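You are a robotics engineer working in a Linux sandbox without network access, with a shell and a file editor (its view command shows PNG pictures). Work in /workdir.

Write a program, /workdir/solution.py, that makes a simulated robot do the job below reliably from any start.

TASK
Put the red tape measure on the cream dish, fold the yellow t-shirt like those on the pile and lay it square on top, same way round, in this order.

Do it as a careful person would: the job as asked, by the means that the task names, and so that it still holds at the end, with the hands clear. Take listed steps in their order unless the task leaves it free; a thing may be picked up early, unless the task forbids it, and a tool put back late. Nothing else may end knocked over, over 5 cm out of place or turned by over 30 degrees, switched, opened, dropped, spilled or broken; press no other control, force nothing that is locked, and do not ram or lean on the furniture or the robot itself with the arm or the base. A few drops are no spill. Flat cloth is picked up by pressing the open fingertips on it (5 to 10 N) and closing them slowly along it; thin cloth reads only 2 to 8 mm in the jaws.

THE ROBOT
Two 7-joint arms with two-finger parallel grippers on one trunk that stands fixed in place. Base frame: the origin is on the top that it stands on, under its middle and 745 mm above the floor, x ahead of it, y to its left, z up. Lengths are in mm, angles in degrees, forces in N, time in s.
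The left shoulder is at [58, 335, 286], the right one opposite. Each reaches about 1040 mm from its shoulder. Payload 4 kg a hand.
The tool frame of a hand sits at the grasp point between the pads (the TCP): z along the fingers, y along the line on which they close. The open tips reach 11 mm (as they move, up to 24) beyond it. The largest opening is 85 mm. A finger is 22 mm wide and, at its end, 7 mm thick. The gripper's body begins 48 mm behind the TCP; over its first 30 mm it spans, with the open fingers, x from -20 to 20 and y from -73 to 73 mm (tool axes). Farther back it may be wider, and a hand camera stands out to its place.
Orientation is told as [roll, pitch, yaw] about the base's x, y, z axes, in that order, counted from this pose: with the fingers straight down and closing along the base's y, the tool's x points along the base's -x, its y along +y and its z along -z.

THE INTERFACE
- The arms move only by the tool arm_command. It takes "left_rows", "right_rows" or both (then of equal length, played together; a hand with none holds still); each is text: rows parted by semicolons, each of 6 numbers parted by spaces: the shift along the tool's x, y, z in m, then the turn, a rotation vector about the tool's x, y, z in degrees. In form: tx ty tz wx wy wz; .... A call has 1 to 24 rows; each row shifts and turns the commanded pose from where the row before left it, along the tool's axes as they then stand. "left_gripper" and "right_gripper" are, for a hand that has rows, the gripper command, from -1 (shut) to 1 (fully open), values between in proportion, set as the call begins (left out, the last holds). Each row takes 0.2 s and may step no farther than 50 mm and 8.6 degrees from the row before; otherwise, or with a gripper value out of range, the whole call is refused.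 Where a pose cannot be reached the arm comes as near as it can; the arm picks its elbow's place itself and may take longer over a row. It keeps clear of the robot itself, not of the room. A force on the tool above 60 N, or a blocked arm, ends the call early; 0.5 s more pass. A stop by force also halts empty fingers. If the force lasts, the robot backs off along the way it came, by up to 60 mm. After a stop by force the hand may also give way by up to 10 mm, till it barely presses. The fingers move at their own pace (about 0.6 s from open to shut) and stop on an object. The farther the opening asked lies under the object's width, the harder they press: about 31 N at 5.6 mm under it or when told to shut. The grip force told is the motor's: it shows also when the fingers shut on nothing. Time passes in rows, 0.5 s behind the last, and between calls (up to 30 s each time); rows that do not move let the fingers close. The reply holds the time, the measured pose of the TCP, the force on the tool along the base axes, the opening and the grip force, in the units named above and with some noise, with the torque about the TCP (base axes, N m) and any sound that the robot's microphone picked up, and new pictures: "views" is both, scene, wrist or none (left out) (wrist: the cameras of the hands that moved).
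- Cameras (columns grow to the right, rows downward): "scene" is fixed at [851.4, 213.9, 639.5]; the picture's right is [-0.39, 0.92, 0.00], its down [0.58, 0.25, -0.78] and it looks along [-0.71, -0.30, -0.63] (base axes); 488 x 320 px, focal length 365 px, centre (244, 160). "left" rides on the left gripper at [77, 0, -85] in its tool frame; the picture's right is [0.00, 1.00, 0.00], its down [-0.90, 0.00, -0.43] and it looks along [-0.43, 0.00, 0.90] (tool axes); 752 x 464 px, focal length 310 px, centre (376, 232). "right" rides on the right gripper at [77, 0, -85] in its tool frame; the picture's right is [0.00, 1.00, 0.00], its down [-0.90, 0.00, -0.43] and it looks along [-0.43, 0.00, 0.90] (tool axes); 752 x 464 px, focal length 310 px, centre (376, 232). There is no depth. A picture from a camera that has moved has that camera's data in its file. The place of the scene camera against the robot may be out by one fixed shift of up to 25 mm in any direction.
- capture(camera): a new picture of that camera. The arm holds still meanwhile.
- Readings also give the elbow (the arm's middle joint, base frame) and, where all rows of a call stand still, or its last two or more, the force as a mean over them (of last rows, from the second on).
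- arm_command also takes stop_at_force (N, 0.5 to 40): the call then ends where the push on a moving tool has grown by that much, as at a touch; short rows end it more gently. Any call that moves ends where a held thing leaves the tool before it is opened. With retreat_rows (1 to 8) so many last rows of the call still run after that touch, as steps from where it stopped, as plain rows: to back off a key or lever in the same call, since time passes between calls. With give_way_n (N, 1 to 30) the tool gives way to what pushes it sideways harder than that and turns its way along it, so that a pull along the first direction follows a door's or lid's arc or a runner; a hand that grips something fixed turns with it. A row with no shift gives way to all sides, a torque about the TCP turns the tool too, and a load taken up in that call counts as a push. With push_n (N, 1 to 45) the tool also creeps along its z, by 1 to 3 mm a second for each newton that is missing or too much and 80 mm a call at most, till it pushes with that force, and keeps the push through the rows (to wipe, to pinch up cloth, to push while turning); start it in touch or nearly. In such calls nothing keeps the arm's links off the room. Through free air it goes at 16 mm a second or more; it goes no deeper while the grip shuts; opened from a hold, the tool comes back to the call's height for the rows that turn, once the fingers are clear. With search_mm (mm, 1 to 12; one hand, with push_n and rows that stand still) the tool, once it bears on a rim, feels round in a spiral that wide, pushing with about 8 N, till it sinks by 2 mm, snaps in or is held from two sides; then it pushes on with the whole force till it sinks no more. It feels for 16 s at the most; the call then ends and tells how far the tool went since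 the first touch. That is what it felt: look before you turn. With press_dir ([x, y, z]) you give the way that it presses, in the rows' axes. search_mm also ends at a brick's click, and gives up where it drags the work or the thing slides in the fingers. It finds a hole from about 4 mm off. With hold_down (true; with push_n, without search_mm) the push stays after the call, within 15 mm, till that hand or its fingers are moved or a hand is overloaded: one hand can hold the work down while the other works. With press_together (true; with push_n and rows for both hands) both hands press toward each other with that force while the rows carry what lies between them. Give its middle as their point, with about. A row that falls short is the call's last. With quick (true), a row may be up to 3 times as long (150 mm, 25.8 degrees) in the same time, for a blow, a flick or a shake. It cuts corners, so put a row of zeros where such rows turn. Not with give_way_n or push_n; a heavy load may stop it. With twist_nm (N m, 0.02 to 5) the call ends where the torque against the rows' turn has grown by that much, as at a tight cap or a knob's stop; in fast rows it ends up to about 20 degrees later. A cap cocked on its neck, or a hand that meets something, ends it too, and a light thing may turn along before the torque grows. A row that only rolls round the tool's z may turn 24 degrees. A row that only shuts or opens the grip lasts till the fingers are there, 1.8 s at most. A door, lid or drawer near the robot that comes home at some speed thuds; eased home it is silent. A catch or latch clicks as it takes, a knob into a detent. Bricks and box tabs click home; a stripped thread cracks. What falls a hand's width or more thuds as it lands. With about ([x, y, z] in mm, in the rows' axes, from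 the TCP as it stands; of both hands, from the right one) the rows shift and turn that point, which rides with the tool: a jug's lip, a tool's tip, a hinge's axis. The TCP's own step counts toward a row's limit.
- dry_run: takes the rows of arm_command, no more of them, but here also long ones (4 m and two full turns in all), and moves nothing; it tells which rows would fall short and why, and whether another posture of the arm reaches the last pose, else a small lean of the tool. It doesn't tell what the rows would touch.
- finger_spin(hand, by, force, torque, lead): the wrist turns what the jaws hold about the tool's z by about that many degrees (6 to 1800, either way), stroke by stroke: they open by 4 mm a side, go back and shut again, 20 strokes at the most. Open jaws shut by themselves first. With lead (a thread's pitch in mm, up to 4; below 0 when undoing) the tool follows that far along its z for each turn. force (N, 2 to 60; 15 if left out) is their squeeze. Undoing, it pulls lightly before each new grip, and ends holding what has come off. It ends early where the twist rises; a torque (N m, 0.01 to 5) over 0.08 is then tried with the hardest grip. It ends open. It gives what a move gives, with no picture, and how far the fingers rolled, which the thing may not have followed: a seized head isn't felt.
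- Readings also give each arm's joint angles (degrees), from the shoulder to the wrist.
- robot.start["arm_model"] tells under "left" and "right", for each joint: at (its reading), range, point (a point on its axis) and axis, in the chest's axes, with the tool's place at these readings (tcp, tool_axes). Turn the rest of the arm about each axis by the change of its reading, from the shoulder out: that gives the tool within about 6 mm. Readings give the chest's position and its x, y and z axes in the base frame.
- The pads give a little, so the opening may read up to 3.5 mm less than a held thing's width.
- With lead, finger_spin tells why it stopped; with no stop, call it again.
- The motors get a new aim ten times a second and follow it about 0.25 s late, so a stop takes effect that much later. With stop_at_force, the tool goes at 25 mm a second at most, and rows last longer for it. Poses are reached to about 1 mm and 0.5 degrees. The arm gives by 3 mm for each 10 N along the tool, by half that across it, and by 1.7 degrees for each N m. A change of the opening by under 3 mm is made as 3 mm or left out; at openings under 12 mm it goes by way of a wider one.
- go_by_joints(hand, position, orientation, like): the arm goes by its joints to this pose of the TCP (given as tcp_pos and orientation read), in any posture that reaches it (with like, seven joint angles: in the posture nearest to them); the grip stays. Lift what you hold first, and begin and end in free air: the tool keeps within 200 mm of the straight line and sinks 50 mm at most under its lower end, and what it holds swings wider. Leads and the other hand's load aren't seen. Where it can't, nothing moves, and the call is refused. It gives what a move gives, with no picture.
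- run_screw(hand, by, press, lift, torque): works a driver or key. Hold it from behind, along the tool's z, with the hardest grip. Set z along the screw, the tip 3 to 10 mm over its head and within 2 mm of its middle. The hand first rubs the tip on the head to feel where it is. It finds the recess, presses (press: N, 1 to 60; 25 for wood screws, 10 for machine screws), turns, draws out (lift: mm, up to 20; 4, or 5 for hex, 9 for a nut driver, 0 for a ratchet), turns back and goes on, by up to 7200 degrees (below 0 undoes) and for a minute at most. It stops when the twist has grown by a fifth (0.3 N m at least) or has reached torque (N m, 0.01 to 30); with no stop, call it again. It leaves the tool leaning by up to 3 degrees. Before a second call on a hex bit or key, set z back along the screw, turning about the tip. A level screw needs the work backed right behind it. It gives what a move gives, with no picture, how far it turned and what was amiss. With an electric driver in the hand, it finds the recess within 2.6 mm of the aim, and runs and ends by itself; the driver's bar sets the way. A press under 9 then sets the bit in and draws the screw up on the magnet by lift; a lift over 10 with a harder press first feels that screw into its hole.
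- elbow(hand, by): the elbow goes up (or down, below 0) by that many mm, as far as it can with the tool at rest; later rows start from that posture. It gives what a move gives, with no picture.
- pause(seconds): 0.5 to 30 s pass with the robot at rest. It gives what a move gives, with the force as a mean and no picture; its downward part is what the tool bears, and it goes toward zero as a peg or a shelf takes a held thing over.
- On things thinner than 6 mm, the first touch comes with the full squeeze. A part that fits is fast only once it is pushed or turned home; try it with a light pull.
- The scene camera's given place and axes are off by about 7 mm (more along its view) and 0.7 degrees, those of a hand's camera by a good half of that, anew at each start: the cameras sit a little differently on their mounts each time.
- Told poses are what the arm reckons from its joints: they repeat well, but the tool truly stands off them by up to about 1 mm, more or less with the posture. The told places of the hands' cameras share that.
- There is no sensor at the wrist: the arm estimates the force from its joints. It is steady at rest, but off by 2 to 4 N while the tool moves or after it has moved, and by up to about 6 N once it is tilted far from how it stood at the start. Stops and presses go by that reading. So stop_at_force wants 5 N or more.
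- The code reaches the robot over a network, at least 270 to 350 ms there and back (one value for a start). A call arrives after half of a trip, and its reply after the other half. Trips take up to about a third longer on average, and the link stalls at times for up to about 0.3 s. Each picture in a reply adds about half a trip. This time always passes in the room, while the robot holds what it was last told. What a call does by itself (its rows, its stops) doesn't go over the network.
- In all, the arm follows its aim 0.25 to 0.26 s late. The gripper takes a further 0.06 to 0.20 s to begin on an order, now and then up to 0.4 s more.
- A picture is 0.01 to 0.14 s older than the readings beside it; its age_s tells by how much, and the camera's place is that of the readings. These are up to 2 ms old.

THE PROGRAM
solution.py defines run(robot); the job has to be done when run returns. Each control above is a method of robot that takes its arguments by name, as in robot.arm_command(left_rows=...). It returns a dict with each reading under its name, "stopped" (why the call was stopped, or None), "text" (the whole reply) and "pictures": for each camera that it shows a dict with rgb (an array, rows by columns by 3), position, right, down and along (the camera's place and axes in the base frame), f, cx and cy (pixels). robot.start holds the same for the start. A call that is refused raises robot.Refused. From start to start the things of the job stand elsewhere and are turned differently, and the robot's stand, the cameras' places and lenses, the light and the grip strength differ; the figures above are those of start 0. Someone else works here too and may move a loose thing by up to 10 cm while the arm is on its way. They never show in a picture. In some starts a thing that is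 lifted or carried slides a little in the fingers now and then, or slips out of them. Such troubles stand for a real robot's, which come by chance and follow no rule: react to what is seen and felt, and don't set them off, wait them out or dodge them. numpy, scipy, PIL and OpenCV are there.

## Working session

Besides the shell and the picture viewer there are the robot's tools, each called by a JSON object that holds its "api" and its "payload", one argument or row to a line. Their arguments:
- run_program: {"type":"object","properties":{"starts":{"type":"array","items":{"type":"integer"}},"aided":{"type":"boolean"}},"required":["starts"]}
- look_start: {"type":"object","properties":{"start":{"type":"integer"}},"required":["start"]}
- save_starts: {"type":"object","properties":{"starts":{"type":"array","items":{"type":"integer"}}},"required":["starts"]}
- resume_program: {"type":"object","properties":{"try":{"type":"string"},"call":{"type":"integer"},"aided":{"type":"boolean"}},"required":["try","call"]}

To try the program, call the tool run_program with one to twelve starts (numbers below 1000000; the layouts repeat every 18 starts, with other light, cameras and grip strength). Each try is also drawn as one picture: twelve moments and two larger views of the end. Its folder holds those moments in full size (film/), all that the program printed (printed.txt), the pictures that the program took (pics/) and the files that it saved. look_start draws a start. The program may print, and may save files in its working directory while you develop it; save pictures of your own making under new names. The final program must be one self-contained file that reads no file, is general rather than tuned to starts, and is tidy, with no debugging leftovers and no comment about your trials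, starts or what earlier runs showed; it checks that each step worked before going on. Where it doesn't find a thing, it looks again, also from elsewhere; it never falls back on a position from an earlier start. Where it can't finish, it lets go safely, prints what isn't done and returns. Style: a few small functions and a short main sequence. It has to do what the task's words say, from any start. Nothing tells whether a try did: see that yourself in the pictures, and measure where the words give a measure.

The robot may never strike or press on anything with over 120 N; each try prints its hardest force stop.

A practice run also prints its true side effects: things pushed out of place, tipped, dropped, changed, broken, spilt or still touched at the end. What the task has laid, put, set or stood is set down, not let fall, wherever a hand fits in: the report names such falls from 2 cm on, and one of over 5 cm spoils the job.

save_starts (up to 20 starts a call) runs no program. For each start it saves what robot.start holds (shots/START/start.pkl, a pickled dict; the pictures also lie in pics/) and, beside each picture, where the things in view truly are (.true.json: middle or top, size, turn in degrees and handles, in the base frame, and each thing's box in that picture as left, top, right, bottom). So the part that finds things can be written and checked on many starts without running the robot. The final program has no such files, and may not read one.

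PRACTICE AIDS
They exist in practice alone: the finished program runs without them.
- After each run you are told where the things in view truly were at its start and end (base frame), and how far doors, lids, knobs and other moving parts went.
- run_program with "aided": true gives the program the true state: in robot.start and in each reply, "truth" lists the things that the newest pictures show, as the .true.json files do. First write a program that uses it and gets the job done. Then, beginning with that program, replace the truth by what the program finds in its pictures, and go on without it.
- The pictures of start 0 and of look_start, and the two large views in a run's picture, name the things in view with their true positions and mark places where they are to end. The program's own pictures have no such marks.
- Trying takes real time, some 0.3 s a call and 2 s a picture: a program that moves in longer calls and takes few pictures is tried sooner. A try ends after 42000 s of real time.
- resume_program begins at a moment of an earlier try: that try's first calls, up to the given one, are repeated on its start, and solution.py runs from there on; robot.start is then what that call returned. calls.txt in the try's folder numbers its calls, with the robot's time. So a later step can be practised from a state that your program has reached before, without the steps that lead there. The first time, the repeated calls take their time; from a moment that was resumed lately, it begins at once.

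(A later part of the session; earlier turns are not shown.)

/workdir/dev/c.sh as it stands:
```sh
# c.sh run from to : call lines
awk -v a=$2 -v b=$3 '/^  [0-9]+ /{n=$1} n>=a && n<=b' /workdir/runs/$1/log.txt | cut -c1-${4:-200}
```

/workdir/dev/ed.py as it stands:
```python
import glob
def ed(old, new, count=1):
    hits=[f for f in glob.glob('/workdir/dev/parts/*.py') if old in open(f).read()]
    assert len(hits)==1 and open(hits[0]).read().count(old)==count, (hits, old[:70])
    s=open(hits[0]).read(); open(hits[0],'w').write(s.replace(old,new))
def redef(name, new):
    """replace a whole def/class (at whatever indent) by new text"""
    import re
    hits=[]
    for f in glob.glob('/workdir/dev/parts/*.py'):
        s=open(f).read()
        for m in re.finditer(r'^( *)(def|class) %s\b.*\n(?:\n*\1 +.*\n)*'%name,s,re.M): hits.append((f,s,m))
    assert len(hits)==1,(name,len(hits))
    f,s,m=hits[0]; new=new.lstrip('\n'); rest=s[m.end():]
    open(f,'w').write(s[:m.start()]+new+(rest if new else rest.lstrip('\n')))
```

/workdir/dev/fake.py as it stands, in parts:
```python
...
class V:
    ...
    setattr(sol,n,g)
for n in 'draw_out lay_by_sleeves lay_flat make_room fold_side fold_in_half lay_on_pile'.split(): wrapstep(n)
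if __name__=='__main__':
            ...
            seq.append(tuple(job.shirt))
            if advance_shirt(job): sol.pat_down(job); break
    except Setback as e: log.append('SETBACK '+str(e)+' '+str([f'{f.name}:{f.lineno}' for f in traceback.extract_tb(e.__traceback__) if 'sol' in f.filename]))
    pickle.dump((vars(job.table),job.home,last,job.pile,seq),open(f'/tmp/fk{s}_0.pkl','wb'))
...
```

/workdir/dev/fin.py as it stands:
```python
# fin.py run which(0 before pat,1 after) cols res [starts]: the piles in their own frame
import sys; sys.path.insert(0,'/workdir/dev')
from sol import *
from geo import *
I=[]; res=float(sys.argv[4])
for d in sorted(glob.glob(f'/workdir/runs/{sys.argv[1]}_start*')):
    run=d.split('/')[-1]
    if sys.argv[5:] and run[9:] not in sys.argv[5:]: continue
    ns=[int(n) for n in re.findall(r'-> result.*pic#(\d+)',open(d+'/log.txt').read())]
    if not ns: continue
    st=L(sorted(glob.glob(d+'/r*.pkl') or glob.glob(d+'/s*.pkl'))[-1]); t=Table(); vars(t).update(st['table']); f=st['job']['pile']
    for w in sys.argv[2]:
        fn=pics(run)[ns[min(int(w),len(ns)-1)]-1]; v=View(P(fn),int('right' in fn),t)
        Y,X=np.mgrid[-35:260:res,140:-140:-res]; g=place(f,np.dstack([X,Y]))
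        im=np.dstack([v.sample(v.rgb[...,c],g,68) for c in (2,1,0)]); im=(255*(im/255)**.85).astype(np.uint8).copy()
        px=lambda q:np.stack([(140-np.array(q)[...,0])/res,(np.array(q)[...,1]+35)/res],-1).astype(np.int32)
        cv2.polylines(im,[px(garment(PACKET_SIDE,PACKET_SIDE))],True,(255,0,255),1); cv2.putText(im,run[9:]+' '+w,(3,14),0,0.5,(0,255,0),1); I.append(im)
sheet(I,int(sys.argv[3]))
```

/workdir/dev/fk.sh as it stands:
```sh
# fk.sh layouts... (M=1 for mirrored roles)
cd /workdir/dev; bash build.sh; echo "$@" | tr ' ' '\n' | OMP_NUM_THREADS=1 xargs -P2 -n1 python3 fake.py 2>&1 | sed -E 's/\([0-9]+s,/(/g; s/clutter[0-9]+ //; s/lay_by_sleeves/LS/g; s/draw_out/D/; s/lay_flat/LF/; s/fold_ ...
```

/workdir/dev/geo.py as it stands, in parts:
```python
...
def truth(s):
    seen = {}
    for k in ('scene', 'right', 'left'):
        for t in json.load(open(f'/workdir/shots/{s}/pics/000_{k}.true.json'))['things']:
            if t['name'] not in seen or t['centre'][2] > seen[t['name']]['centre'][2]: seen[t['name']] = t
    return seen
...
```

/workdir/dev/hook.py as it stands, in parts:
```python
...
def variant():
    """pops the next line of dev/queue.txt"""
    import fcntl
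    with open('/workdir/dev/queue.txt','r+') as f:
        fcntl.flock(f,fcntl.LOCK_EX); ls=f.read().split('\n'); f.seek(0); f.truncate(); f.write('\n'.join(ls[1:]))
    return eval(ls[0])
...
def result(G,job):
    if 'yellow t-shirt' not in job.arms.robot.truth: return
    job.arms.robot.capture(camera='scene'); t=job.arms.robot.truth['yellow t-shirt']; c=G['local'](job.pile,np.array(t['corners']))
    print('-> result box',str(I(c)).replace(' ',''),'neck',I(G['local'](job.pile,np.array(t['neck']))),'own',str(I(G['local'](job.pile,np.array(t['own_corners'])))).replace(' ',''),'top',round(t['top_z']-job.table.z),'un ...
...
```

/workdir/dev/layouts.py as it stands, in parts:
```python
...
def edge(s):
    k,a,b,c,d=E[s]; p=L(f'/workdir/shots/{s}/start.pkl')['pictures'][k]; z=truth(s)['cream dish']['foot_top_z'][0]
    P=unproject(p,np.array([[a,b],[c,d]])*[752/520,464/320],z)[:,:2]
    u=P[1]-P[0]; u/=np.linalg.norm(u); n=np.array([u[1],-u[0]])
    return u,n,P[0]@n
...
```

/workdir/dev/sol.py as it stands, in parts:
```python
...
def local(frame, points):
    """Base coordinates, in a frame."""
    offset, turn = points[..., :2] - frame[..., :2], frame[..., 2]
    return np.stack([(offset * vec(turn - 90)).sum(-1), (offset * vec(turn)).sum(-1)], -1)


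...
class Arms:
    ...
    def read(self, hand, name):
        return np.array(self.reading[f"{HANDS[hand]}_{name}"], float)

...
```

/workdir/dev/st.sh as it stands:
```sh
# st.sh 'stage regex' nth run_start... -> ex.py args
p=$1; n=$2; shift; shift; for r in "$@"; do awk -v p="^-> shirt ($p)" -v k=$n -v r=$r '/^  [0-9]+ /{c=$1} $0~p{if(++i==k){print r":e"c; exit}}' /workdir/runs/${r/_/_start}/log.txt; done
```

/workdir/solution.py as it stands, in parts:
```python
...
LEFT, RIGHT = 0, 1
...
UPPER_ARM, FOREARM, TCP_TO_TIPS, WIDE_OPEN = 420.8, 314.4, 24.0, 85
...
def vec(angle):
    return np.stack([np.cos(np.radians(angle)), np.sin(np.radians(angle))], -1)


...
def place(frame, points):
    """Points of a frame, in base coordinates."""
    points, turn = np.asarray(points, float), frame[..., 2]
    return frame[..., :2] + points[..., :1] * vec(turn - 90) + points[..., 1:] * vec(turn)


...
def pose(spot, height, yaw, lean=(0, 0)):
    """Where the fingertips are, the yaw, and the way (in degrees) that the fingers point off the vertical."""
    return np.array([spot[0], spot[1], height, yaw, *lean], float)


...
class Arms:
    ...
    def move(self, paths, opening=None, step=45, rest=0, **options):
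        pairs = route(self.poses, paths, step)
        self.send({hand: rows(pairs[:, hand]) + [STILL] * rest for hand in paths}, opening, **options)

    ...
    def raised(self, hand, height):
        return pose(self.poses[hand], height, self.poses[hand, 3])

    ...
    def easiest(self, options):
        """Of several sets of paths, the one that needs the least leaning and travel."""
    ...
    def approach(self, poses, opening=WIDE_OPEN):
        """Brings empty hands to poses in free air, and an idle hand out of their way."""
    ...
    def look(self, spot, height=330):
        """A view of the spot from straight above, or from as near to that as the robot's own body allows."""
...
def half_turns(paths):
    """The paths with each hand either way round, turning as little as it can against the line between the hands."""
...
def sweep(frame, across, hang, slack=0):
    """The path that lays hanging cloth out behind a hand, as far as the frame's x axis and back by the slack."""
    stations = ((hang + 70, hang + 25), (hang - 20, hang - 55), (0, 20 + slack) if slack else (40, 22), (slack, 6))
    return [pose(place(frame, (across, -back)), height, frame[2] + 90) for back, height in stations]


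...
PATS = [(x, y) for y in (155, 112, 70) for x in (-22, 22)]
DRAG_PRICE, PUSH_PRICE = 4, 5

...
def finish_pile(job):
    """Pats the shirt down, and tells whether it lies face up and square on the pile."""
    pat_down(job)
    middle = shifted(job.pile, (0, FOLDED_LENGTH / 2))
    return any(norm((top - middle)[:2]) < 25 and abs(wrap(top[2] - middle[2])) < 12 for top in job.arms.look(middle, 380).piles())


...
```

View /workdir/dev/v.png

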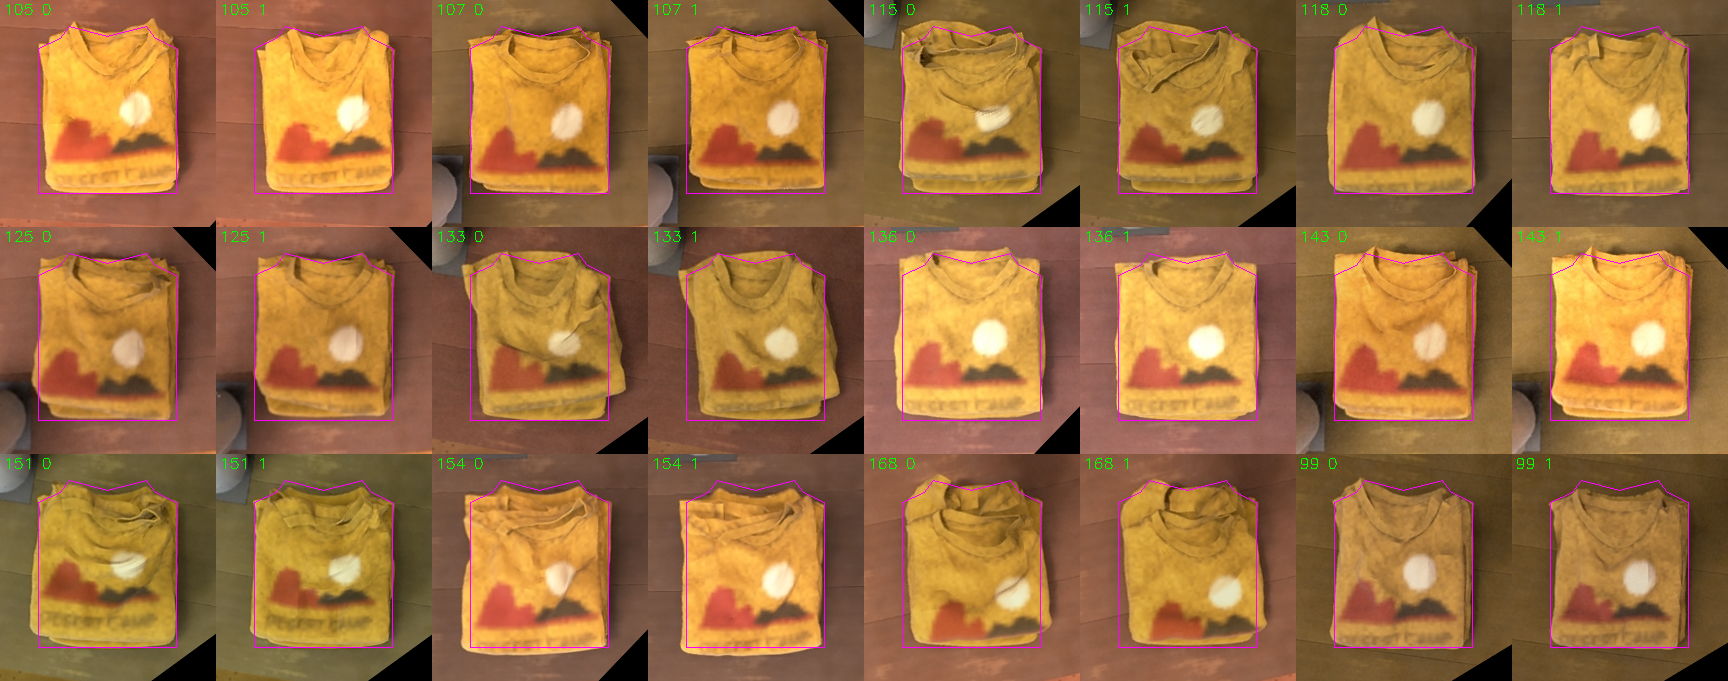

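```bash
cd /workdir/dev
python3 t11.py 042 | cut -c1-210; R=170 python3 ex.py 6 1.15 $(bash st.sh packet 1 042_168 042_154 042_151 042_115 042_133 042_136)
```

```text
05 [] pulled [-4,81] relS [[71,147],[-74,146]] strip hem pinch [[78,407],[-69,411]] | rel [[73,59],[-73,60]] pinch [[66,41],[-66,40]] hem [[-46,51],[63,58]] neck [2,3] turn 1
07 [] pulled [-6,21] relS [[-80,87],[65,85]] strip hem pinch [[-72,409],[73,410]] | rel [[-75,69],[71,67]] pinch [[-65,40],[66,40]] hem [[-36,37],[33,42]] neck [9,12] turn 0
15 [] pulled [-3,20] relS [[82,85],[-62,84]] strip hem pinch [[74,405],[-72,406]] | rel [[84,63],[-59,64]] pinch [[71,41],[-58,41]] hem [[-38,38],[29,49]] neck [3,4] turn 1
18 [] pulled [-6,5] relS [[80,63],[-66,61]] strip hem pinch [[77,410],[-68,407]] | rel [[80,57],[-66,54]] pinch [[68,40],[-62,40]] hem [[-39,40],[63,69]] neck [3,5] turn 0
25 [] pulled [0,3] relS [[-75,60],[70,61]] strip hem pinch [[-73,414],[71,408]] | rel [[-73,66],[71,64]] pinch [[-65,40],[67,41]] hem [[-31,33],[41,43]] neck [3,12] turn 1
33 [] pulled [-2,-1] relS [[81,66],[-61,65]] strip hem pinch [[75,411],[-70,413]] | rel [[82,66],[-60,68]] pinch [[73,43],[-61,40]] hem [[-50,53],[47,63]] neck [1,7] turn 1
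36 [] pulled [0,0] relS [[78,63],[-66,63]] strip hem pinch [[78,404],[-65,411]] | rel [[77,63],[-67,65]] pinch [[68,41],[-62,40]] hem [[-42,37],[41,35]] neck [-2,7] turn 1
43 [] pulled [6,20] relS [[-76,81],[70,80]] strip hem pinch [[-73,409],[71,416]] | rel [[-78,66],[67,60]] pinch [[-67,39],[65,40]] hem [[-31,37],[30,39]] neck [10,10] turn 2
51 [] pulled [-3,8] relS [[79,88],[-61,89]] strip hem pinch [[80,405],[-67,416]] | rel [[82,69],[-59,69]] pinch [[70,41],[-58,41]] hem [[-36,67],[51,80]] neck [7,-3] turn 0
54 [] pulled [-1,1] relS [[80,69],[-64,71]] strip hem pinch [[78,408],[-67,408]] | rel [[78,66],[-65,73]] pinch [[70,39],[-62,41]] hem [[-49,41],[27,49]] neck [7,8] turn 2
68 [] pulled [-4,57] relS [[69,128],[-77,128]] strip hem pinch [[83,380],[-65,381]] | rel [[73,87],[-72,89]] pinch [[65,40],[-68,40]] hem [[-21,20],[53,20]] neck [13,29] turn 1
99 [] pulled [-6,53] relS [[65,156],[-81,155]] strip hem pinch [[88,414],[-66,411]] | rel [[74,71],[-73,72]] pinch [[65,40],[-66,40]] hem [[-63,39],[32,46]] neck [-10,9] turn 0
```

View /workdir/dev/v.png

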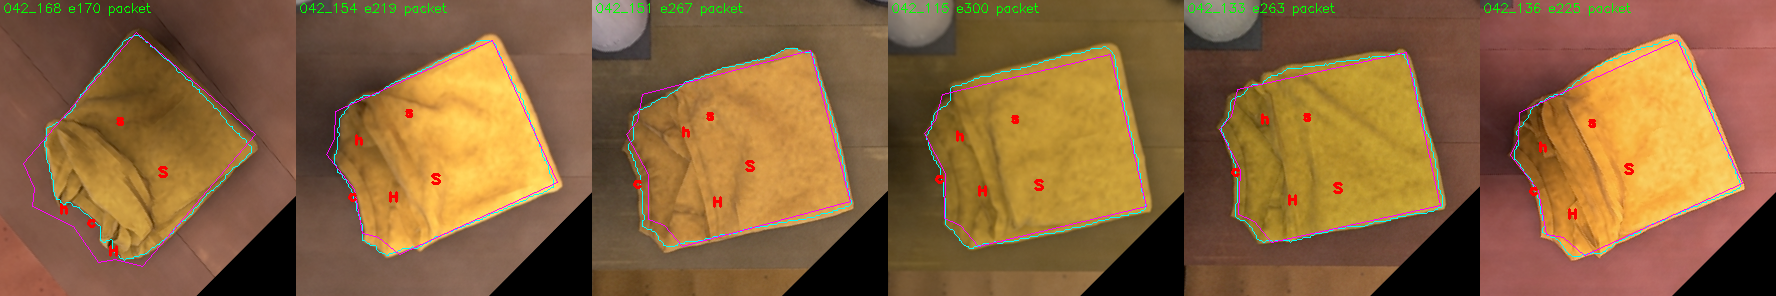

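```bash
cd /workdir/dev; grep -E "==|-> s" ../runs/042_start168/log.txt | sed -n '11,30p' | cut -c1-170; R=300 python3 ex.py 5 1.6 042_168:all
```

```text
-> site hem_out_need [151, 231, 318] 0.0
-> site flat_need [540, -150, 138] 2.8
== unfold call 63 t=151 real=163
-> site tail_need [174, -59, 18] 0.0
== lay_by_sleeves call 84 t=206 real=670
-> site hem_out_need [151, 231, 318] 0.0
-> shirt hem out [143, 209, -42] agree 0.00 hem 6.6 area 101 open 0.69 pic#29 [[150,421],[-144,432],[-227,153],[192,168]]
== lay_flat call 98 t=242 real=990
-> site flat_need [540, -150, 138] 2.8
-> shirt flat [526, -124, 139] agree 0.81 hem 3.1 area 130 open 0.88 pic#33 [[-142,373],[115,404],[215,118],[-224,109]]
== make_room call 119 t=290 real=1278
== fold_side call 119 t=290 real=1278
-> shirt minus open [519, -133, 138] agree 0.84 hem 21.1 area 95 open 0.65 pic#37 [[-140,367],[54,410],[-54,115],[-216,106]]
== make_room call 135 t=325 real=1508
== fold_side call 135 t=325 real=1509
-> shirt strip [521, -136, 138] agree 0.92 hem 18.5 area 68 open 0.46 pic#41 [[5,401],[60,414],[-42,125],[34,111]]
== make_room call 151 t=358 real=1736
== fold_in_half call 151 t=358 real=1736
-> shift [-6, 2] pic#45
-> shirt packet [489, -111, 139] agree 0.83 hem 35.4 area 35 open 0.24 pic#46 [[-21,20],[53,20],[-38,140],[37,127]]
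```

View /workdir/dev/v.png

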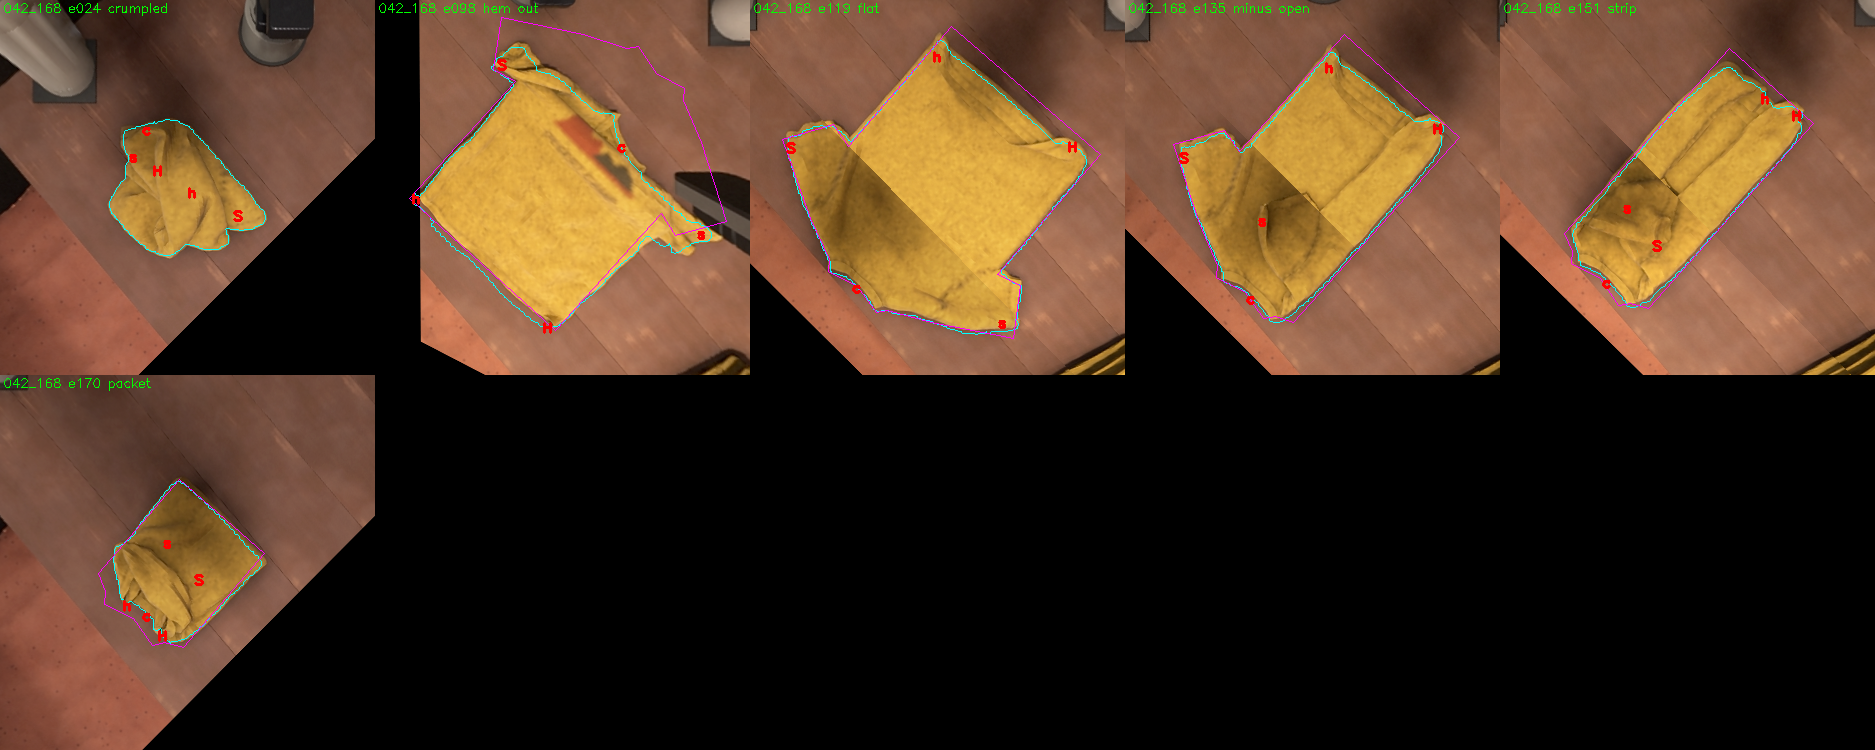

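```bash
cd /workdir/dev; cat > t18.py <<'E'
# lay_flat: collar vs goal, hem corner y, outline length
import sys; sys.path.insert(0,'/workdir/dev')
from sol import *
from geo import *
out=[]
for d in sorted(sum((glob.glob(f'/workdir/runs/{r}_start*') for r in sys.argv[1:]),[])):
    txt=open(d+'/log.txt').read(); s=int(d.split('start')[1])
    for b in txt.split('== lay_flat')[1:]:
        b=b.split('==')[0]; g=re.search(r'flat_need (\[.*?\])',b); m=re.search(r'shirt flat (\[.*?\]) agree (\S+).*pic#\d+ (\S+)',b)
        if g and m:
            g=np.array(eval(g[1]),float); f=np.array(eval(m[1]),float); o=eval(m[3])
            out.append((s%18,f"{d.split('/')[-1].replace('start','')}:{local(g,f)[1]:.0f}/{o[0][1]},{o[1][1]}"))
for l in range(18): print(l,*[t for k,t in out if k==l])
E
python3 t18.py 038 039 040 041 042; bash c.sh 042_start168 104 114 170
```

```text
0 038_54:12/417,416 040_72:11/408,427
1 039_73:7/415,424 040_73:2/422,416
2 038_56:11/421,419 040_74:6/421,425
3 039_75:8/420,425 040_75:6/419,413
4 038_58:9/415,410 041_76:10/416,422
5 039_77:6/422,422 040_77:4/421,425 041_95:-2/425,422
6 038_114:8/418,429 039_132:17/424,420 040_132:-1/422,426 041_150:0/424,429 042_168:28/373,404
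7 039_79:22/427,354 040_79:16/421,406 041_97:3/427,414 041_97:-0/432,419 042_115:1/419,411 042_133:4/427,416 042_151:7/413,402
8 038_62:11/421,422 039_80:-3/423,429 041_98:7/426,423
9 038_63:1/426,431 039_81:10/423,410 040_81:15/420,420 042_99:5/426,418
10 038_64:10/420,419 039_82:10/417,427 040_82:6/417,424 041_100:2/419,414 042_118:3/422,420 042_136:9/422,423 042_154:5/426,421
11 038_65:15/420,426 040_83:3/430,417
12 038_66:-5/425,423 041_84:11/423,428
13 039_67:4/418,411 041_85:12/412,423
14 038_86:-2/382,434 040_104:-8/417,425 041_122:1/420,429
15 038_69:8/417,416 039_87:4/424,418 042_105:4/421,425
16 038_70:5/424,424 041_88:10/420,422
17 040_71:-2/426,428 041_89:5/420,418 042_107:2/428,428 042_125:5/427,424 042_143:2/424,427
  104 t=256  l:[550,35,22][2,0,79] F[0,1,2] w54.5 q[27,54,-6,66] r:[355,-179,22][-2,-1,-164] F[3,0,1] w54.5 q[18,35,-10,-20] 
  105 t=258  l:[550,35,18][2,0,79] F[0,0,6] z18.3 w54.5 q[27,55,-6,66] r:[355,-179,18][-2,0,-164] F[1,-2,11] z17.6 w54.8 q[18,36,-9,-21] push_n 
  106 t=259  l:[545,36,20][2,0,79] F[1,-1,7] z20.2 w40.3 q[28,54,-6,66] r:[354,-173,20][-2,0,-164] F[2,-3,14] z19.9 w40.9 q[18,36,-10,-21] push_n 
  107 t=261  l:[539,37,22][3,0,79] F[1,1,10] z22.0 w24.1 q[27,54,-7,66] r:[352,-166,21][-3,0,-164] F[2,-2,11] z21.2 w26.1 q[18,36,-11,-21] push_n 
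  108 t=262  l:[528,40,23][5,0,79] F[0,0,10] z22.6 w2.6 q[27,54,-7,66] r:[349,-156,22][-5,0,-164] F[2,-3,10] z21.9 w2.3 q[16,36,-14,-20] push_n 
  109 t=268  l:[671,-82,431][-31,-3,48] F[0,2,-1] w2.6 q[28,42,-19,94] r:[494,-294,438][0,0,-132] F[2,1,0] w2.3 q[-5,19,-16,39] 
  110 t=273  l:[339,221,26][0,6,48] F[0,-1,3] w2.6 q[2,35,-18,98] r:[147,13,27][0,0,-132] F[2,0,2] w2.3 q[65,36,-15,-51] 
  111 t=274  l:[338,222,25][0,6,48] F[0,0,1] w27.7 q[2,35,-18,98] r:[147,13,27][0,0,-132] F[2,0,0] w28.4 q[64,36,-15,-50] 
  112 t=277  l:[304,251,125][0,6,48] F[1,2,1] w27.7 q[-15,16,-32,111] r:[114,43,126][0,0,-132] F[1,0,0] w28.4 q[63,26,-25,-49] 
  113 t=280  l:[365,139,220][0,0,79] F[-1,0,2] w85.1 q[8,15,-29,60] r:[250,-123,224][0,0,-154] F[2,0,1] w85.1 q[29,3,-19,-22] 
  114 t=282  l:[411,41,280][0,0,105] F[0,2,0] w85.1 q[23,24,-24,27] r:[297,-266,287][0,0,-174] F[1,1,1] w85.1 q[12,-7,-2,-7] 
```

```bash
cd /workdir/dev; cat mk.sh; ls ../runs/042_start{154,151,115,168,136}/s*finish*; cat > /tmp/e3.py <<'E'
from ed import *
ed("else (40, 22), (slack, 6))","else (62, 22), (slack, 6))")
redef("pat_down",'''def over_pile(job, spots, turn, lean=0):
    """Brings the hand that it suits over the first of these spots on the pile; gives the hand and its poses at them."""
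    stations = [pose(spot, 88, job.pile[2] + turn, lean * vec(job.pile[2])) for spot in place(job.pile, spots)]
    (hand, path), = job.arms.easiest([choice for hand in (LEFT, RIGHT) for choice in half_turns({hand: stations})]).items()
    job.arms.approach({hand: pose(path[0], 160, path[0, 3])})
    return hand, path


def smooth_collar(job):
    """One finger pins the shirt below its collar while the other, opening, strokes out to the edge."""
    arms, (hand, path) = job.arms, over_pile(job, SMOOTHING, 90, SMOOTH_LEAN)
    for station in path:
        arms.move({hand: [arms.raised(hand, 130)]})
        arms.move({hand: [station + pose((0, 0), 42, 0), station]}, 22)
        arms.move({hand: [station - pose((0, 0), 60, 0)]}, step=5, stop_at_force=SMOOTH_PRESS)
        for width in (43, 64, WIDE_OPEN):
            arms.move({hand: [arms.poses[hand] - pose(10.5 * vec(job.pile[2]), 2, 0)]}, width, rest=1, push_n=SMOOTH_PRESS)


def pat_down(job):
    """Presses the folded shirt flat, from its fold to its shoulders."""
    arms, (hand, path) = job.arms, over_pile(job, PATS, 0)
    for station in path:
        arms.move({hand: [arms.raised(hand, 88), station, pose(station, 72, station[3])]})
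        arms.move({hand: [pose(station, 28, station[3])]}, step=5, stop_at_force=10)
''')
ed("DRAG_PRICE, PUSH_PRICE","SMOOTHING, SMOOTH_LEAN, SMOOTH_PRESS = [(0, 88), (-55, 84), (55, 84)], -10, 8\nDRAG_PRICE, PUSH_PRICE")
ed("    pat_down(job)\n","    smooth_collar(job)\n    pat_down(job)\n")
E
PYTHONPATH=. python3 /tmp/e3.py; sed -i 's/sol.pat_down(job); break/sol.smooth_collar(job); sol.pat_down(job); break/; s/fold_in_half lay_on_pile/fold_in_half lay_on_pile smooth_collar/' fake.py; bash fk.sh 7 10 17 6 0 15| sed -E 's/cpu.*LP//'
cat > rs.sh <<'E'
# rs.sh run_start : solution.py = resume at finish_pile with smoothing, looking in between
f=$(ls /workdir/runs/$1/s*_finish_pile.pkl | head -1)
bash /workdir/dev/mk.sh "limit=9000, resume=('$f', lambda job:(job.arms.look(place(job.pile,(0,108)),380), setattr(job,'top0',job.arms.robot.truth.get('folded yellow t-shirt') or job.top0), job.arms.robot.truth.setdefault('folded yellow t-shirt',job.top0), smooth_collar(job), job.arms.look(place(job.pile,(0,108)),380), hook.result(globals(),job), globals().update(smooth_collar=lambda j:0, SIDEVIEW=0), finish_pile(job)))" 'V=hook.variant(); globals().update(V); open("log.txt","a").write("!! %s\n"%list(V.values()))'
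echo $f
E
bash rs.sh 042_start154; echo '{}' > queue.txt
```

```text
# mk.sh 'args for hook.wrap' -> solution.py with dev wrapper
bash /workdir/dev/build.sh; cp /workdir/dev/sol.py /workdir/solution.py
printf '\n\nimport sys; sys.path.insert(0, "/workdir/dev"); import hook\n%s\nrun = hook.wrap(globals(), %s)\n' "$2" "$1" >> /workdir/solution.py
../runs/042_start115/s328_finish_pile.pkl
../runs/042_start136/s249_finish_pile.pkl
../runs/042_start151/s294_finish_pile.pkl
../runs/042_start154/s244_finish_pile.pkl
../runs/042_start168/s192_finish_pile.pkl
0 (L39) smooth_collar(L36)
6 (L53) smooth_collar(L47)
7 (L58) smooth_collar(L49)
10 (L41) smooth_collar(L35)
15 (L49) smooth_collar(L41)
17 (L50) smooth_collar(L36)
/workdir/runs/042_start154/s244_finish_pile.pkl
```

{"api": "resume_program", "payload": {
  "try": "042_start154",
  "call": 244,
  "aided": true
}}

```text
start 154: the program ran to its end; ended at 611 s after 40 calls; force stops 0; side effects: none; picture: runs/043_start154/film.png
truly, at the start (base frame, mm): red tape measure middle [226.0, 211.0, 9.0], turned 126.0 degrees; cream dish middle [38.0, 201.0, 11.0], turned -81.0 degrees; yellow t-shirt middle [223.0, -185.0, 25.0], its own corners (two of the hem, then the upper outer ends) [[204.0, -182.0, 0.0], [249.0, -231.0, 1.0], [278.0, -262.0, 5.0], [142.0, -127.0, 0.0]], the middle of its top edge [248.0, -297.0, 1.0], 24% lying open; folded yellow t-shirt middle [283.0, 410.0, 48.0]; folded yellow t-shirt middle [277.0, 411.0, 28.0]; folded yellow t-shirt middle [283.0, 405.0, 9.0]
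truly, at the end (base frame, mm): red tape measure middle [40.0, 206.0, 14.0], turned 124.0 degrees; cream dish middle [38.0, 201.0, 11.0], turned -81.0 degrees; yellow t-shirt middle [290.0, 401.0, 51.0], its own corners (two of the hem, then the upper outer ends) [[194.0, 362.0, 56.0], [210.0, 425.0, 55.0], [263.0, 349.0, 48.0], [278.0, 423.0, 50.0]], the middle of its top edge [184.0, 412.0, 53.0], 26% lying open; folded yellow t-shirt middle [281.0, 410.0, 35.0]; folded yellow t-shirt middle [276.0, 411.0, 20.0]; folded yellow t-shirt middle [283.0, 405.0, 6.0]
```

```bash
cd /workdir/dev; sed -n 1,32p ../runs/043_start154/log.txt | cut -c1-150 | grep -v "pic#[0-9]* [lrs]"; grep result ../runs/043_start154/log.txt | tail -1;  python3 fin.py 043 01 8 0.9
```

```text
!! []
  245 t=541  l:[283,408,402][0,0,-135] F[2,0,0] w85.3 q[-40,-11,-16,-21] r:[408,-424,362][0,0,165] F[2,2,0] w85.3 q[8,6,27,4] 
  247 t=544  l:[263,407,182][0,0,-91] F[2,0,1] w85.3 q[-44,-1,-22,-67] r:[408,-425,362][0,0,165] F[2,2,0] w85.3 q[8,6,27,4] 
  248 t=545  l:[263,407,152][0,0,-91] F[2,0,1] w85.3 q[-42,3,-22,-70] 
  249 t=547  l:[268,408,109][-10,0,-91] F[1,0,1] w22.0 q[-37,19,-24,-88] 
  250 t=550  l:[267,408,69][-10,0,-91] F[2,-1,4] w22.0 q[-31,25,-19,-95] stop_at_force STOP stopped in row 10 (left hand): the force on the tool chang
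  251 t=551  l:[257,409,68][-10,0,-91] F[4,-1,4] z67.7 w42.9 q[-32,25,-18,-95] push_n 
  252 t=552  l:[246,408,66][-10,0,-91] F[4,1,1] z66.3 w64.4 q[-32,24,-18,-95] push_n 
  253 t=553  l:[236,408,62][-12,0,-91] F[3,0,3] z62.4 w85.3 q[-31,26,-16,-96] push_n 
  254 t=555  l:[231,409,152][-2,0,-91] F[3,-3,-1] w85.3 q[-48,1,-25,-68] 
  255 t=556  l:[263,463,108][-10,0,-91] F[2,-2,1] w21.5 q[-48,21,-25,-81] 
  256 t=559  l:[264,463,62][-10,0,-91] F[3,-1,3] w21.5 q[-42,28,-19,-88] stop_at_force STOP stopped in row 12 (left hand): the force on the tool chang
  257 t=561  l:[255,464,61][-10,0,-91] F[3,-1,7] z60.6 w42.9 q[-42,28,-18,-88] push_n 
  258 t=562  l:[244,463,60][-10,0,-91] F[3,0,3] z59.6 w64.1 q[-43,27,-18,-87] push_n 
  259 t=563  l:[234,463,58][-10,0,-91] F[3,0,4] z57.6 w85.3 q[-44,26,-16,-87] push_n 
  260 t=564  l:[230,463,152][0,0,-91] F[0,2,-2] w85.3 q[-72,5,-36,-56] 
  261 t=566  l:[262,352,110][-10,0,-91] F[2,-1,1] w22.3 q[-31,18,-32,-101] 
  262 t=570  l:[263,353,62][-10,0,-91] F[3,-2,7] w22.0 q[-24,27,-25,-111] stop_at_force STOP stopped in row 13 (left hand): the force on the tool chan
  263 t=571  l:[253,354,62][-10,-1,-91] F[4,-1,6] z62.0 w43.2 q[-26,27,-26,-109] push_n 
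  264 t=572  l:[244,354,61][-12,-1,-91] F[3,-2,5] z60.7 w64.7 q[-26,27,-25,-109] push_n 
  265 t=573  l:[234,354,60][-14,-2,-91] F[3,-2,2] z59.6 w85.5 q[-28,29,-26,-107] push_n 
  266 t=577  l:[283,407,402][0,0,-135] F[0,-1,-2] w85.3 q[-42,-11,-17,-20] r:[408,-425,362][0,0,165] F[2,2,0] w85.3 q[8,6,27,4] 
-> result box [[-71,6],[91,11],[100,197],[-85,199]] neck [-6, 8] own [[46,19],[-15,34],[58,87],[-19,100]] top 92 under [-1, -2] pic#3
== finish_pile call 268 t=577 real=455
  269 t=580  l:[330,427,180][0,0,179] F[1,-1,2] w85.3 q[-35,8,-16,18] r:[408,-426,362][0,0,165] F[2,2,-1] w85.3 q[8,6,27,4] 
  270 t=582  l:[330,428,95][0,0,179] F[2,-2,0] w85.3 q[-33,21,-16,9] 
  271 t=585  l:[331,429,58][0,-1,179] F[1,-2,1] w85.3 q[-29,27,-12,5] stop_at_force STOP stopped in row 9 (left hand): the force on the tool changed b
  272 t=586  l:[329,384,94][0,0,179] F[2,-1,0] w85.3 q[-24,20,-16,0] 
  273 t=589  l:[331,385,51][0,-2,179] F[1,-1,4] w85.3 q[-20,28,-11,-4] stop_at_force 
-> result box [[-86,210],[-72,6],[92,12],[98,203]] neck [-3, 9] own [[47,20],[-16,35],[59,89],[-16,103]] top 76 under [-1, -1] pic#5
```

View /workdir/dev/v.png

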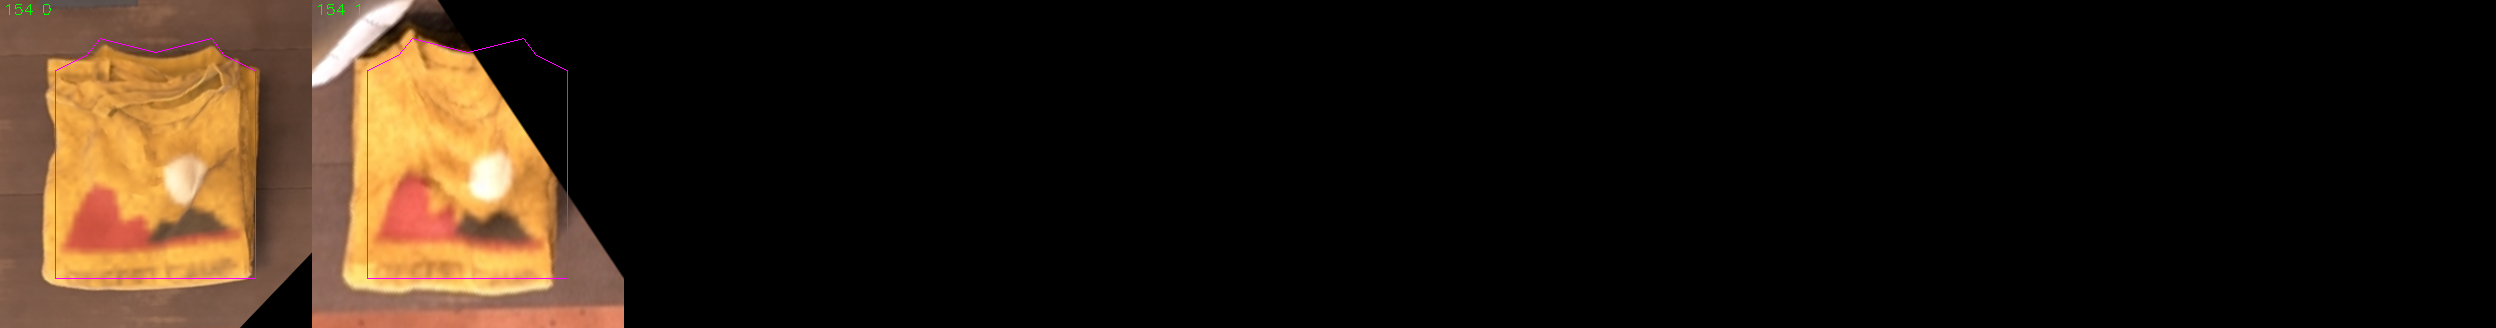

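```bash
cd /workdir/dev; cat parts/b_vision.py; ls ../runs/043_start154/pics/*.png | tail -8; python3 - <<'E'
import cv2,glob
f=[x for x in sorted(glob.glob('/workdir/runs/043_start154/pics/*left.png'))][-1]
cv2.imwrite('/workdir/dev/v.png',cv2.resize(cv2.imread(f)[0:300,226:526],None,fx=1.6,fy=1.6))
E
```

```text
# ---------------------------------------------------------------- pictures

def disc(radius):
    return cv2.getStructuringElement(cv2.MORPH_ELLIPSE, (2 * radius + 1, 2 * radius + 1))


def grown(mask, radius):
    return cv2.dilate(mask.astype(np.uint8), disc(radius)) > 0


def rings(mask):
    """The rim of each patch of the mask, as indices."""
    return [tuple(ring[:, 0, ::-1].T) for ring in cv2.findContours(mask.astype(np.uint8), cv2.RETR_EXTERNAL, cv2.CHAIN_APPROX_NONE)[0]]


def unshaded(image):
    """The image rebuilt from its sharp edges alone, which takes soft shadows out."""
    across, down = np.diff(image, axis=1, append=image[:, -1:]), np.diff(image, axis=0, append=image[-1:])
    sharp = grown(np.hypot(across, down) > 0.06, 1)
    source = np.diff(across * sharp, axis=1, prepend=0) + np.diff(down * sharp, axis=0, prepend=0)
    rows, columns = (2 * np.cos(np.pi * np.arange(n) / n) - 2 for n in image.shape)
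    laplace = rows[:, None] + columns
    laplace[0, 0] = 1
    return idctn(dctn(source) / laplace)


def past_fingers(shape):
    """The pixels of a hand's camera that the open fingers do not hide."""
    half = np.array([(2, 2), (2, 385), (100, 345), (170, 312), (228, 268), (290, 268), (290, 350), (268, 415)])
    polygon = np.vstack([half, (half * [-1, 1] + [shape[1] - 1, 0])[::-1]])
    return cv2.fillPoly(np.zeros(shape, np.uint8), [polygon.astype(np.int32)], 1) > 0


class View:
    """A picture from a hand's camera, with heights counted from the table."""

    def __init__(self, picture, hand, table):
        self.hand, self.table, self.position = hand, table, np.array(picture["position"])
        self.axes = np.array([picture["right"], picture["down"], picture["along"]])
        self.focal, self.centre = picture["f"], np.array([picture["cx"], picture["cy"]]) - 0.5
        self.rgb = picture["rgb"]
        red, green, blue = cv2.split(np.log(cv2.GaussianBlur(self.rgb.astype(np.float32), (0, 0), 1.3) + 3))
        self.redness, self.yellowness = red - green, green - blue
        self.paleness, self.cloth = blue, unshaded(2 * green - blue)
        self.ground = self.at_height(np.dstack(np.indices(red.shape)[::-1]), 0)
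        self.clear = past_fingers(red.shape)

    @property
    def eye(self):
        return self.position + self.table.camera_shifts[self.hand] @ self.axes - [0, 0, self.table.z]

    def at_height(self, pixels, height):
        rays = (pixels - self.centre) / self.focal @ self.axes[:2] + self.axes[2]
        return self.eye[:2] + rays[..., :2] * (height - self.eye[2]) / np.minimum(rays[..., 2:], -0.01)

    def sample(self, image, points, height=0):
        """The image's values at a grid of places, and 0 where they are out of view."""
        ahead = (points - self.eye[:2]) @ self.axes[:, :2].T + (height - self.eye[2]) * self.axes[:, 2]
        pixels = self.centre + self.focal * ahead[..., :2] / np.maximum(ahead[..., 2:], 1)
        return cv2.remap(image.astype(np.float32), pixels.astype(np.float32), None, cv2.INTER_LINEAR)

    def slant(self, points):
        return norm(points[..., :2] - self.eye[:2], axis=-1) / self.eye[2]

    def on_table(self):
        return self.clear & (self.table.margin(self.ground) > 3)

    def wood(self, image, percentile):
        """The image's value on the bare top."""
        warmth = (self.redness + self.yellowness) * self.on_table() * (self.rgb[..., 0] > 40)
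        warm = warmth > np.clip(np.percentile(warmth, 99) / 4, 0.2, 0.4)
        return np.percentile(image[warm], percentile) if warm.any() else np.inf

    def blobs(self, mask, height, least_area):
        """For each patch of the mask on the table: its outline at that height, and its pixels."""
        mask = cv2.morphologyEx((mask & self.on_table()).astype(np.uint8), cv2.MORPH_OPEN, disc(2))
        for contour in cv2.findContours(mask, cv2.RETR_EXTERNAL, cv2.CHAIN_APPROX_NONE)[0]:
            outline = self.at_height(contour[:, 0], height)
            if area(outline) > least_area:
                yield outline, cv2.drawContours(np.zeros_like(mask), [contour], 0, 1, -1) > 0

    def red(self):
        """The pixels of the tape measure, and of the red rock printed on the shirts' fronts."""
        redder, yellower = (image - self.wood(image, 30) for image in (self.redness, self.yellowness))
        return (redder > np.maximum(0.4, yellower / 2)) & self.on_table()

    def rock(self, cloth):
        """The pixels of a shirt that belong to the rock in its print."""
        return cloth & (self.redness > np.median(self.redness[cloth]) + 0.33)

    def cloths(self, height=4):
        """The yellow garments, as blobs."""
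        level, red = self.cloth - self.wood(self.cloth, 12), grown(self.red(), 4)
        for _, inside in self.blobs((level > 0.55) & (self.yellowness > 0.55), height, 2500):
            around = grown(inside, 3)
            ring = grown(inside, 14) & ~around & self.on_table()
            wood = np.median(level[ring]) if ring.any() else 0
            cut = wood + min((np.median(level[inside]) - wood) / 2, 0.7)
            yellow = self.yellowness > 0.6 * np.median(self.yellowness[inside])
            hull = cv2.fillConvexPoly(np.zeros(inside.shape, np.uint8), cv2.convexHull(cv2.findNonZero(inside.astype(np.uint8))), 1)
            yield from self.blobs(around & yellow & (level > cut) | red & (hull > 0), height, 2500)

    def rounds(self, image, radius, height, least_step):
        """The middle of the round thing of that size, if there is one, at whose rim the image steps down all around."""
        cell, band = 2.0, 7
        grid = self.eye[:2] + np.dstack(np.mgrid[-500:500:cell, -500:500:cell])
        plan, offsets = self.sample(image, grid, height), cell * np.dstack(np.mgrid[-34:35, -34:35])
        rim, sectors, steps = norm(offsets, axis=-1) - radius, heading(offsets) % 360 // 30, []
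        for sector in range(12):
            inner, outer = ((sectors == sector) & (np.abs(rim - side * band / 2) < band / 2) for side in (-1, 1))
            steps.append(cv2.filter2D(plan, -1, inner / inner.sum() - outer / outer.sum()))
        whole = ~grown(self.sample(self.clear, grid, height) < 0.5, int(radius / cell)) & (self.table.margin(grid) > 0)
        step = np.sort(steps, 0)[1:7].mean(0) * whole * (clearance(grid, FEET + self.table.things.get("pile", [])) > radius - 10)
        return [grid[step == step.max()][0]] if step.max() > least_step else []

    def tapes(self):
        return self.rounds(self.redness + (self.paleness - self.yellowness.clip(max=0.7)) / 4, TAPE_RADIUS, TAPE_HEIGHT - 5, 0.15)

    def dishes(self):
        return self.rounds(self.paleness, DISH_RADIUS, DISH_HEIGHT - 1, 0.33)

    def piles(self):
        """Each folded shirt that lies face up: its middle, and the heading away from its collar."""
        for outline, inside in self.cloths(PILE_HEIGHT - 8):
            rock = np.argwhere(self.rock(inside))[:, ::-1]
            if len(rock) > 30 and 25000 < area(outline) < 70000:
                guess = heading(self.at_height(rock, PILE_HEIGHT).mean(0) - centroid(outline)) + 45
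                frame, agreement = fit(self.table, outline, garment(PACKET_SIDE, PACKET_SIDE), guess + np.array([-20, 0, 20]))
                if agreement > 0.5:
                    yield shifted(frame, (0, FOLDED_LENGTH / 2))


class Chart:
    """A plan of the cloth on the table; each cell is taken from the view that sees it most steeply."""

    def __init__(self, table):
        self.grid = np.dstack(np.mgrid[-200:1000:2.0, -900:900:2.0])
        self.beside_pile = clearance(self.grid, table.things["pile"]) > 12
        self.slant = np.where(table.margin(self.grid) > 3, np.inf, 0)
        self.cloth, self.print = np.zeros((2, *self.slant.shape), np.uint8)

    def add(self, view, height):
        cloth, rock = np.zeros((2, *view.clear.shape), bool)
        for _, inside in view.cloths():
            cloth |= inside
            rock |= view.rock(inside)
        slant = view.slant(self.grid)
        better = (view.sample(view.clear, self.grid, height) > 0.9) & (slant < np.minimum(self.slant, 0.9))
        self.slant[better] = slant[better]
        for plan, mask in ((self.cloth, cloth), (self.print, rock)):
            plan[better] = (self.beside_pile & (view.sample(mask, self.grid, height) > 0.5))[better]

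    def garment_near(self, spot):
        """Its outline, those points of it that border on what was not seen, and whether its print shows."""
        cloth = cv2.morphologyEx(self.cloth, cv2.MORPH_OPEN, disc(2))
        large = [ring for ring in rings(cloth) if area(self.grid[ring]) > 12000]
        if not large:
            return None, [], False
        ring = max(large, key=lambda ring: depth_in(self.grid[ring], spot))
        return self.grid[ring], self.grid[ring][grown(self.slant == np.inf, 2)[ring]], self.print.sum() > 100


../runs/043_start154/pics/288_scene.png
../runs/043_start154/pics/290_left.png
../runs/043_start154/pics/312_left.png
../runs/043_start154/pics/313_scene.png
../runs/043_start154/pics/329_left.png
../runs/043_start154/pics/330_scene.png
```

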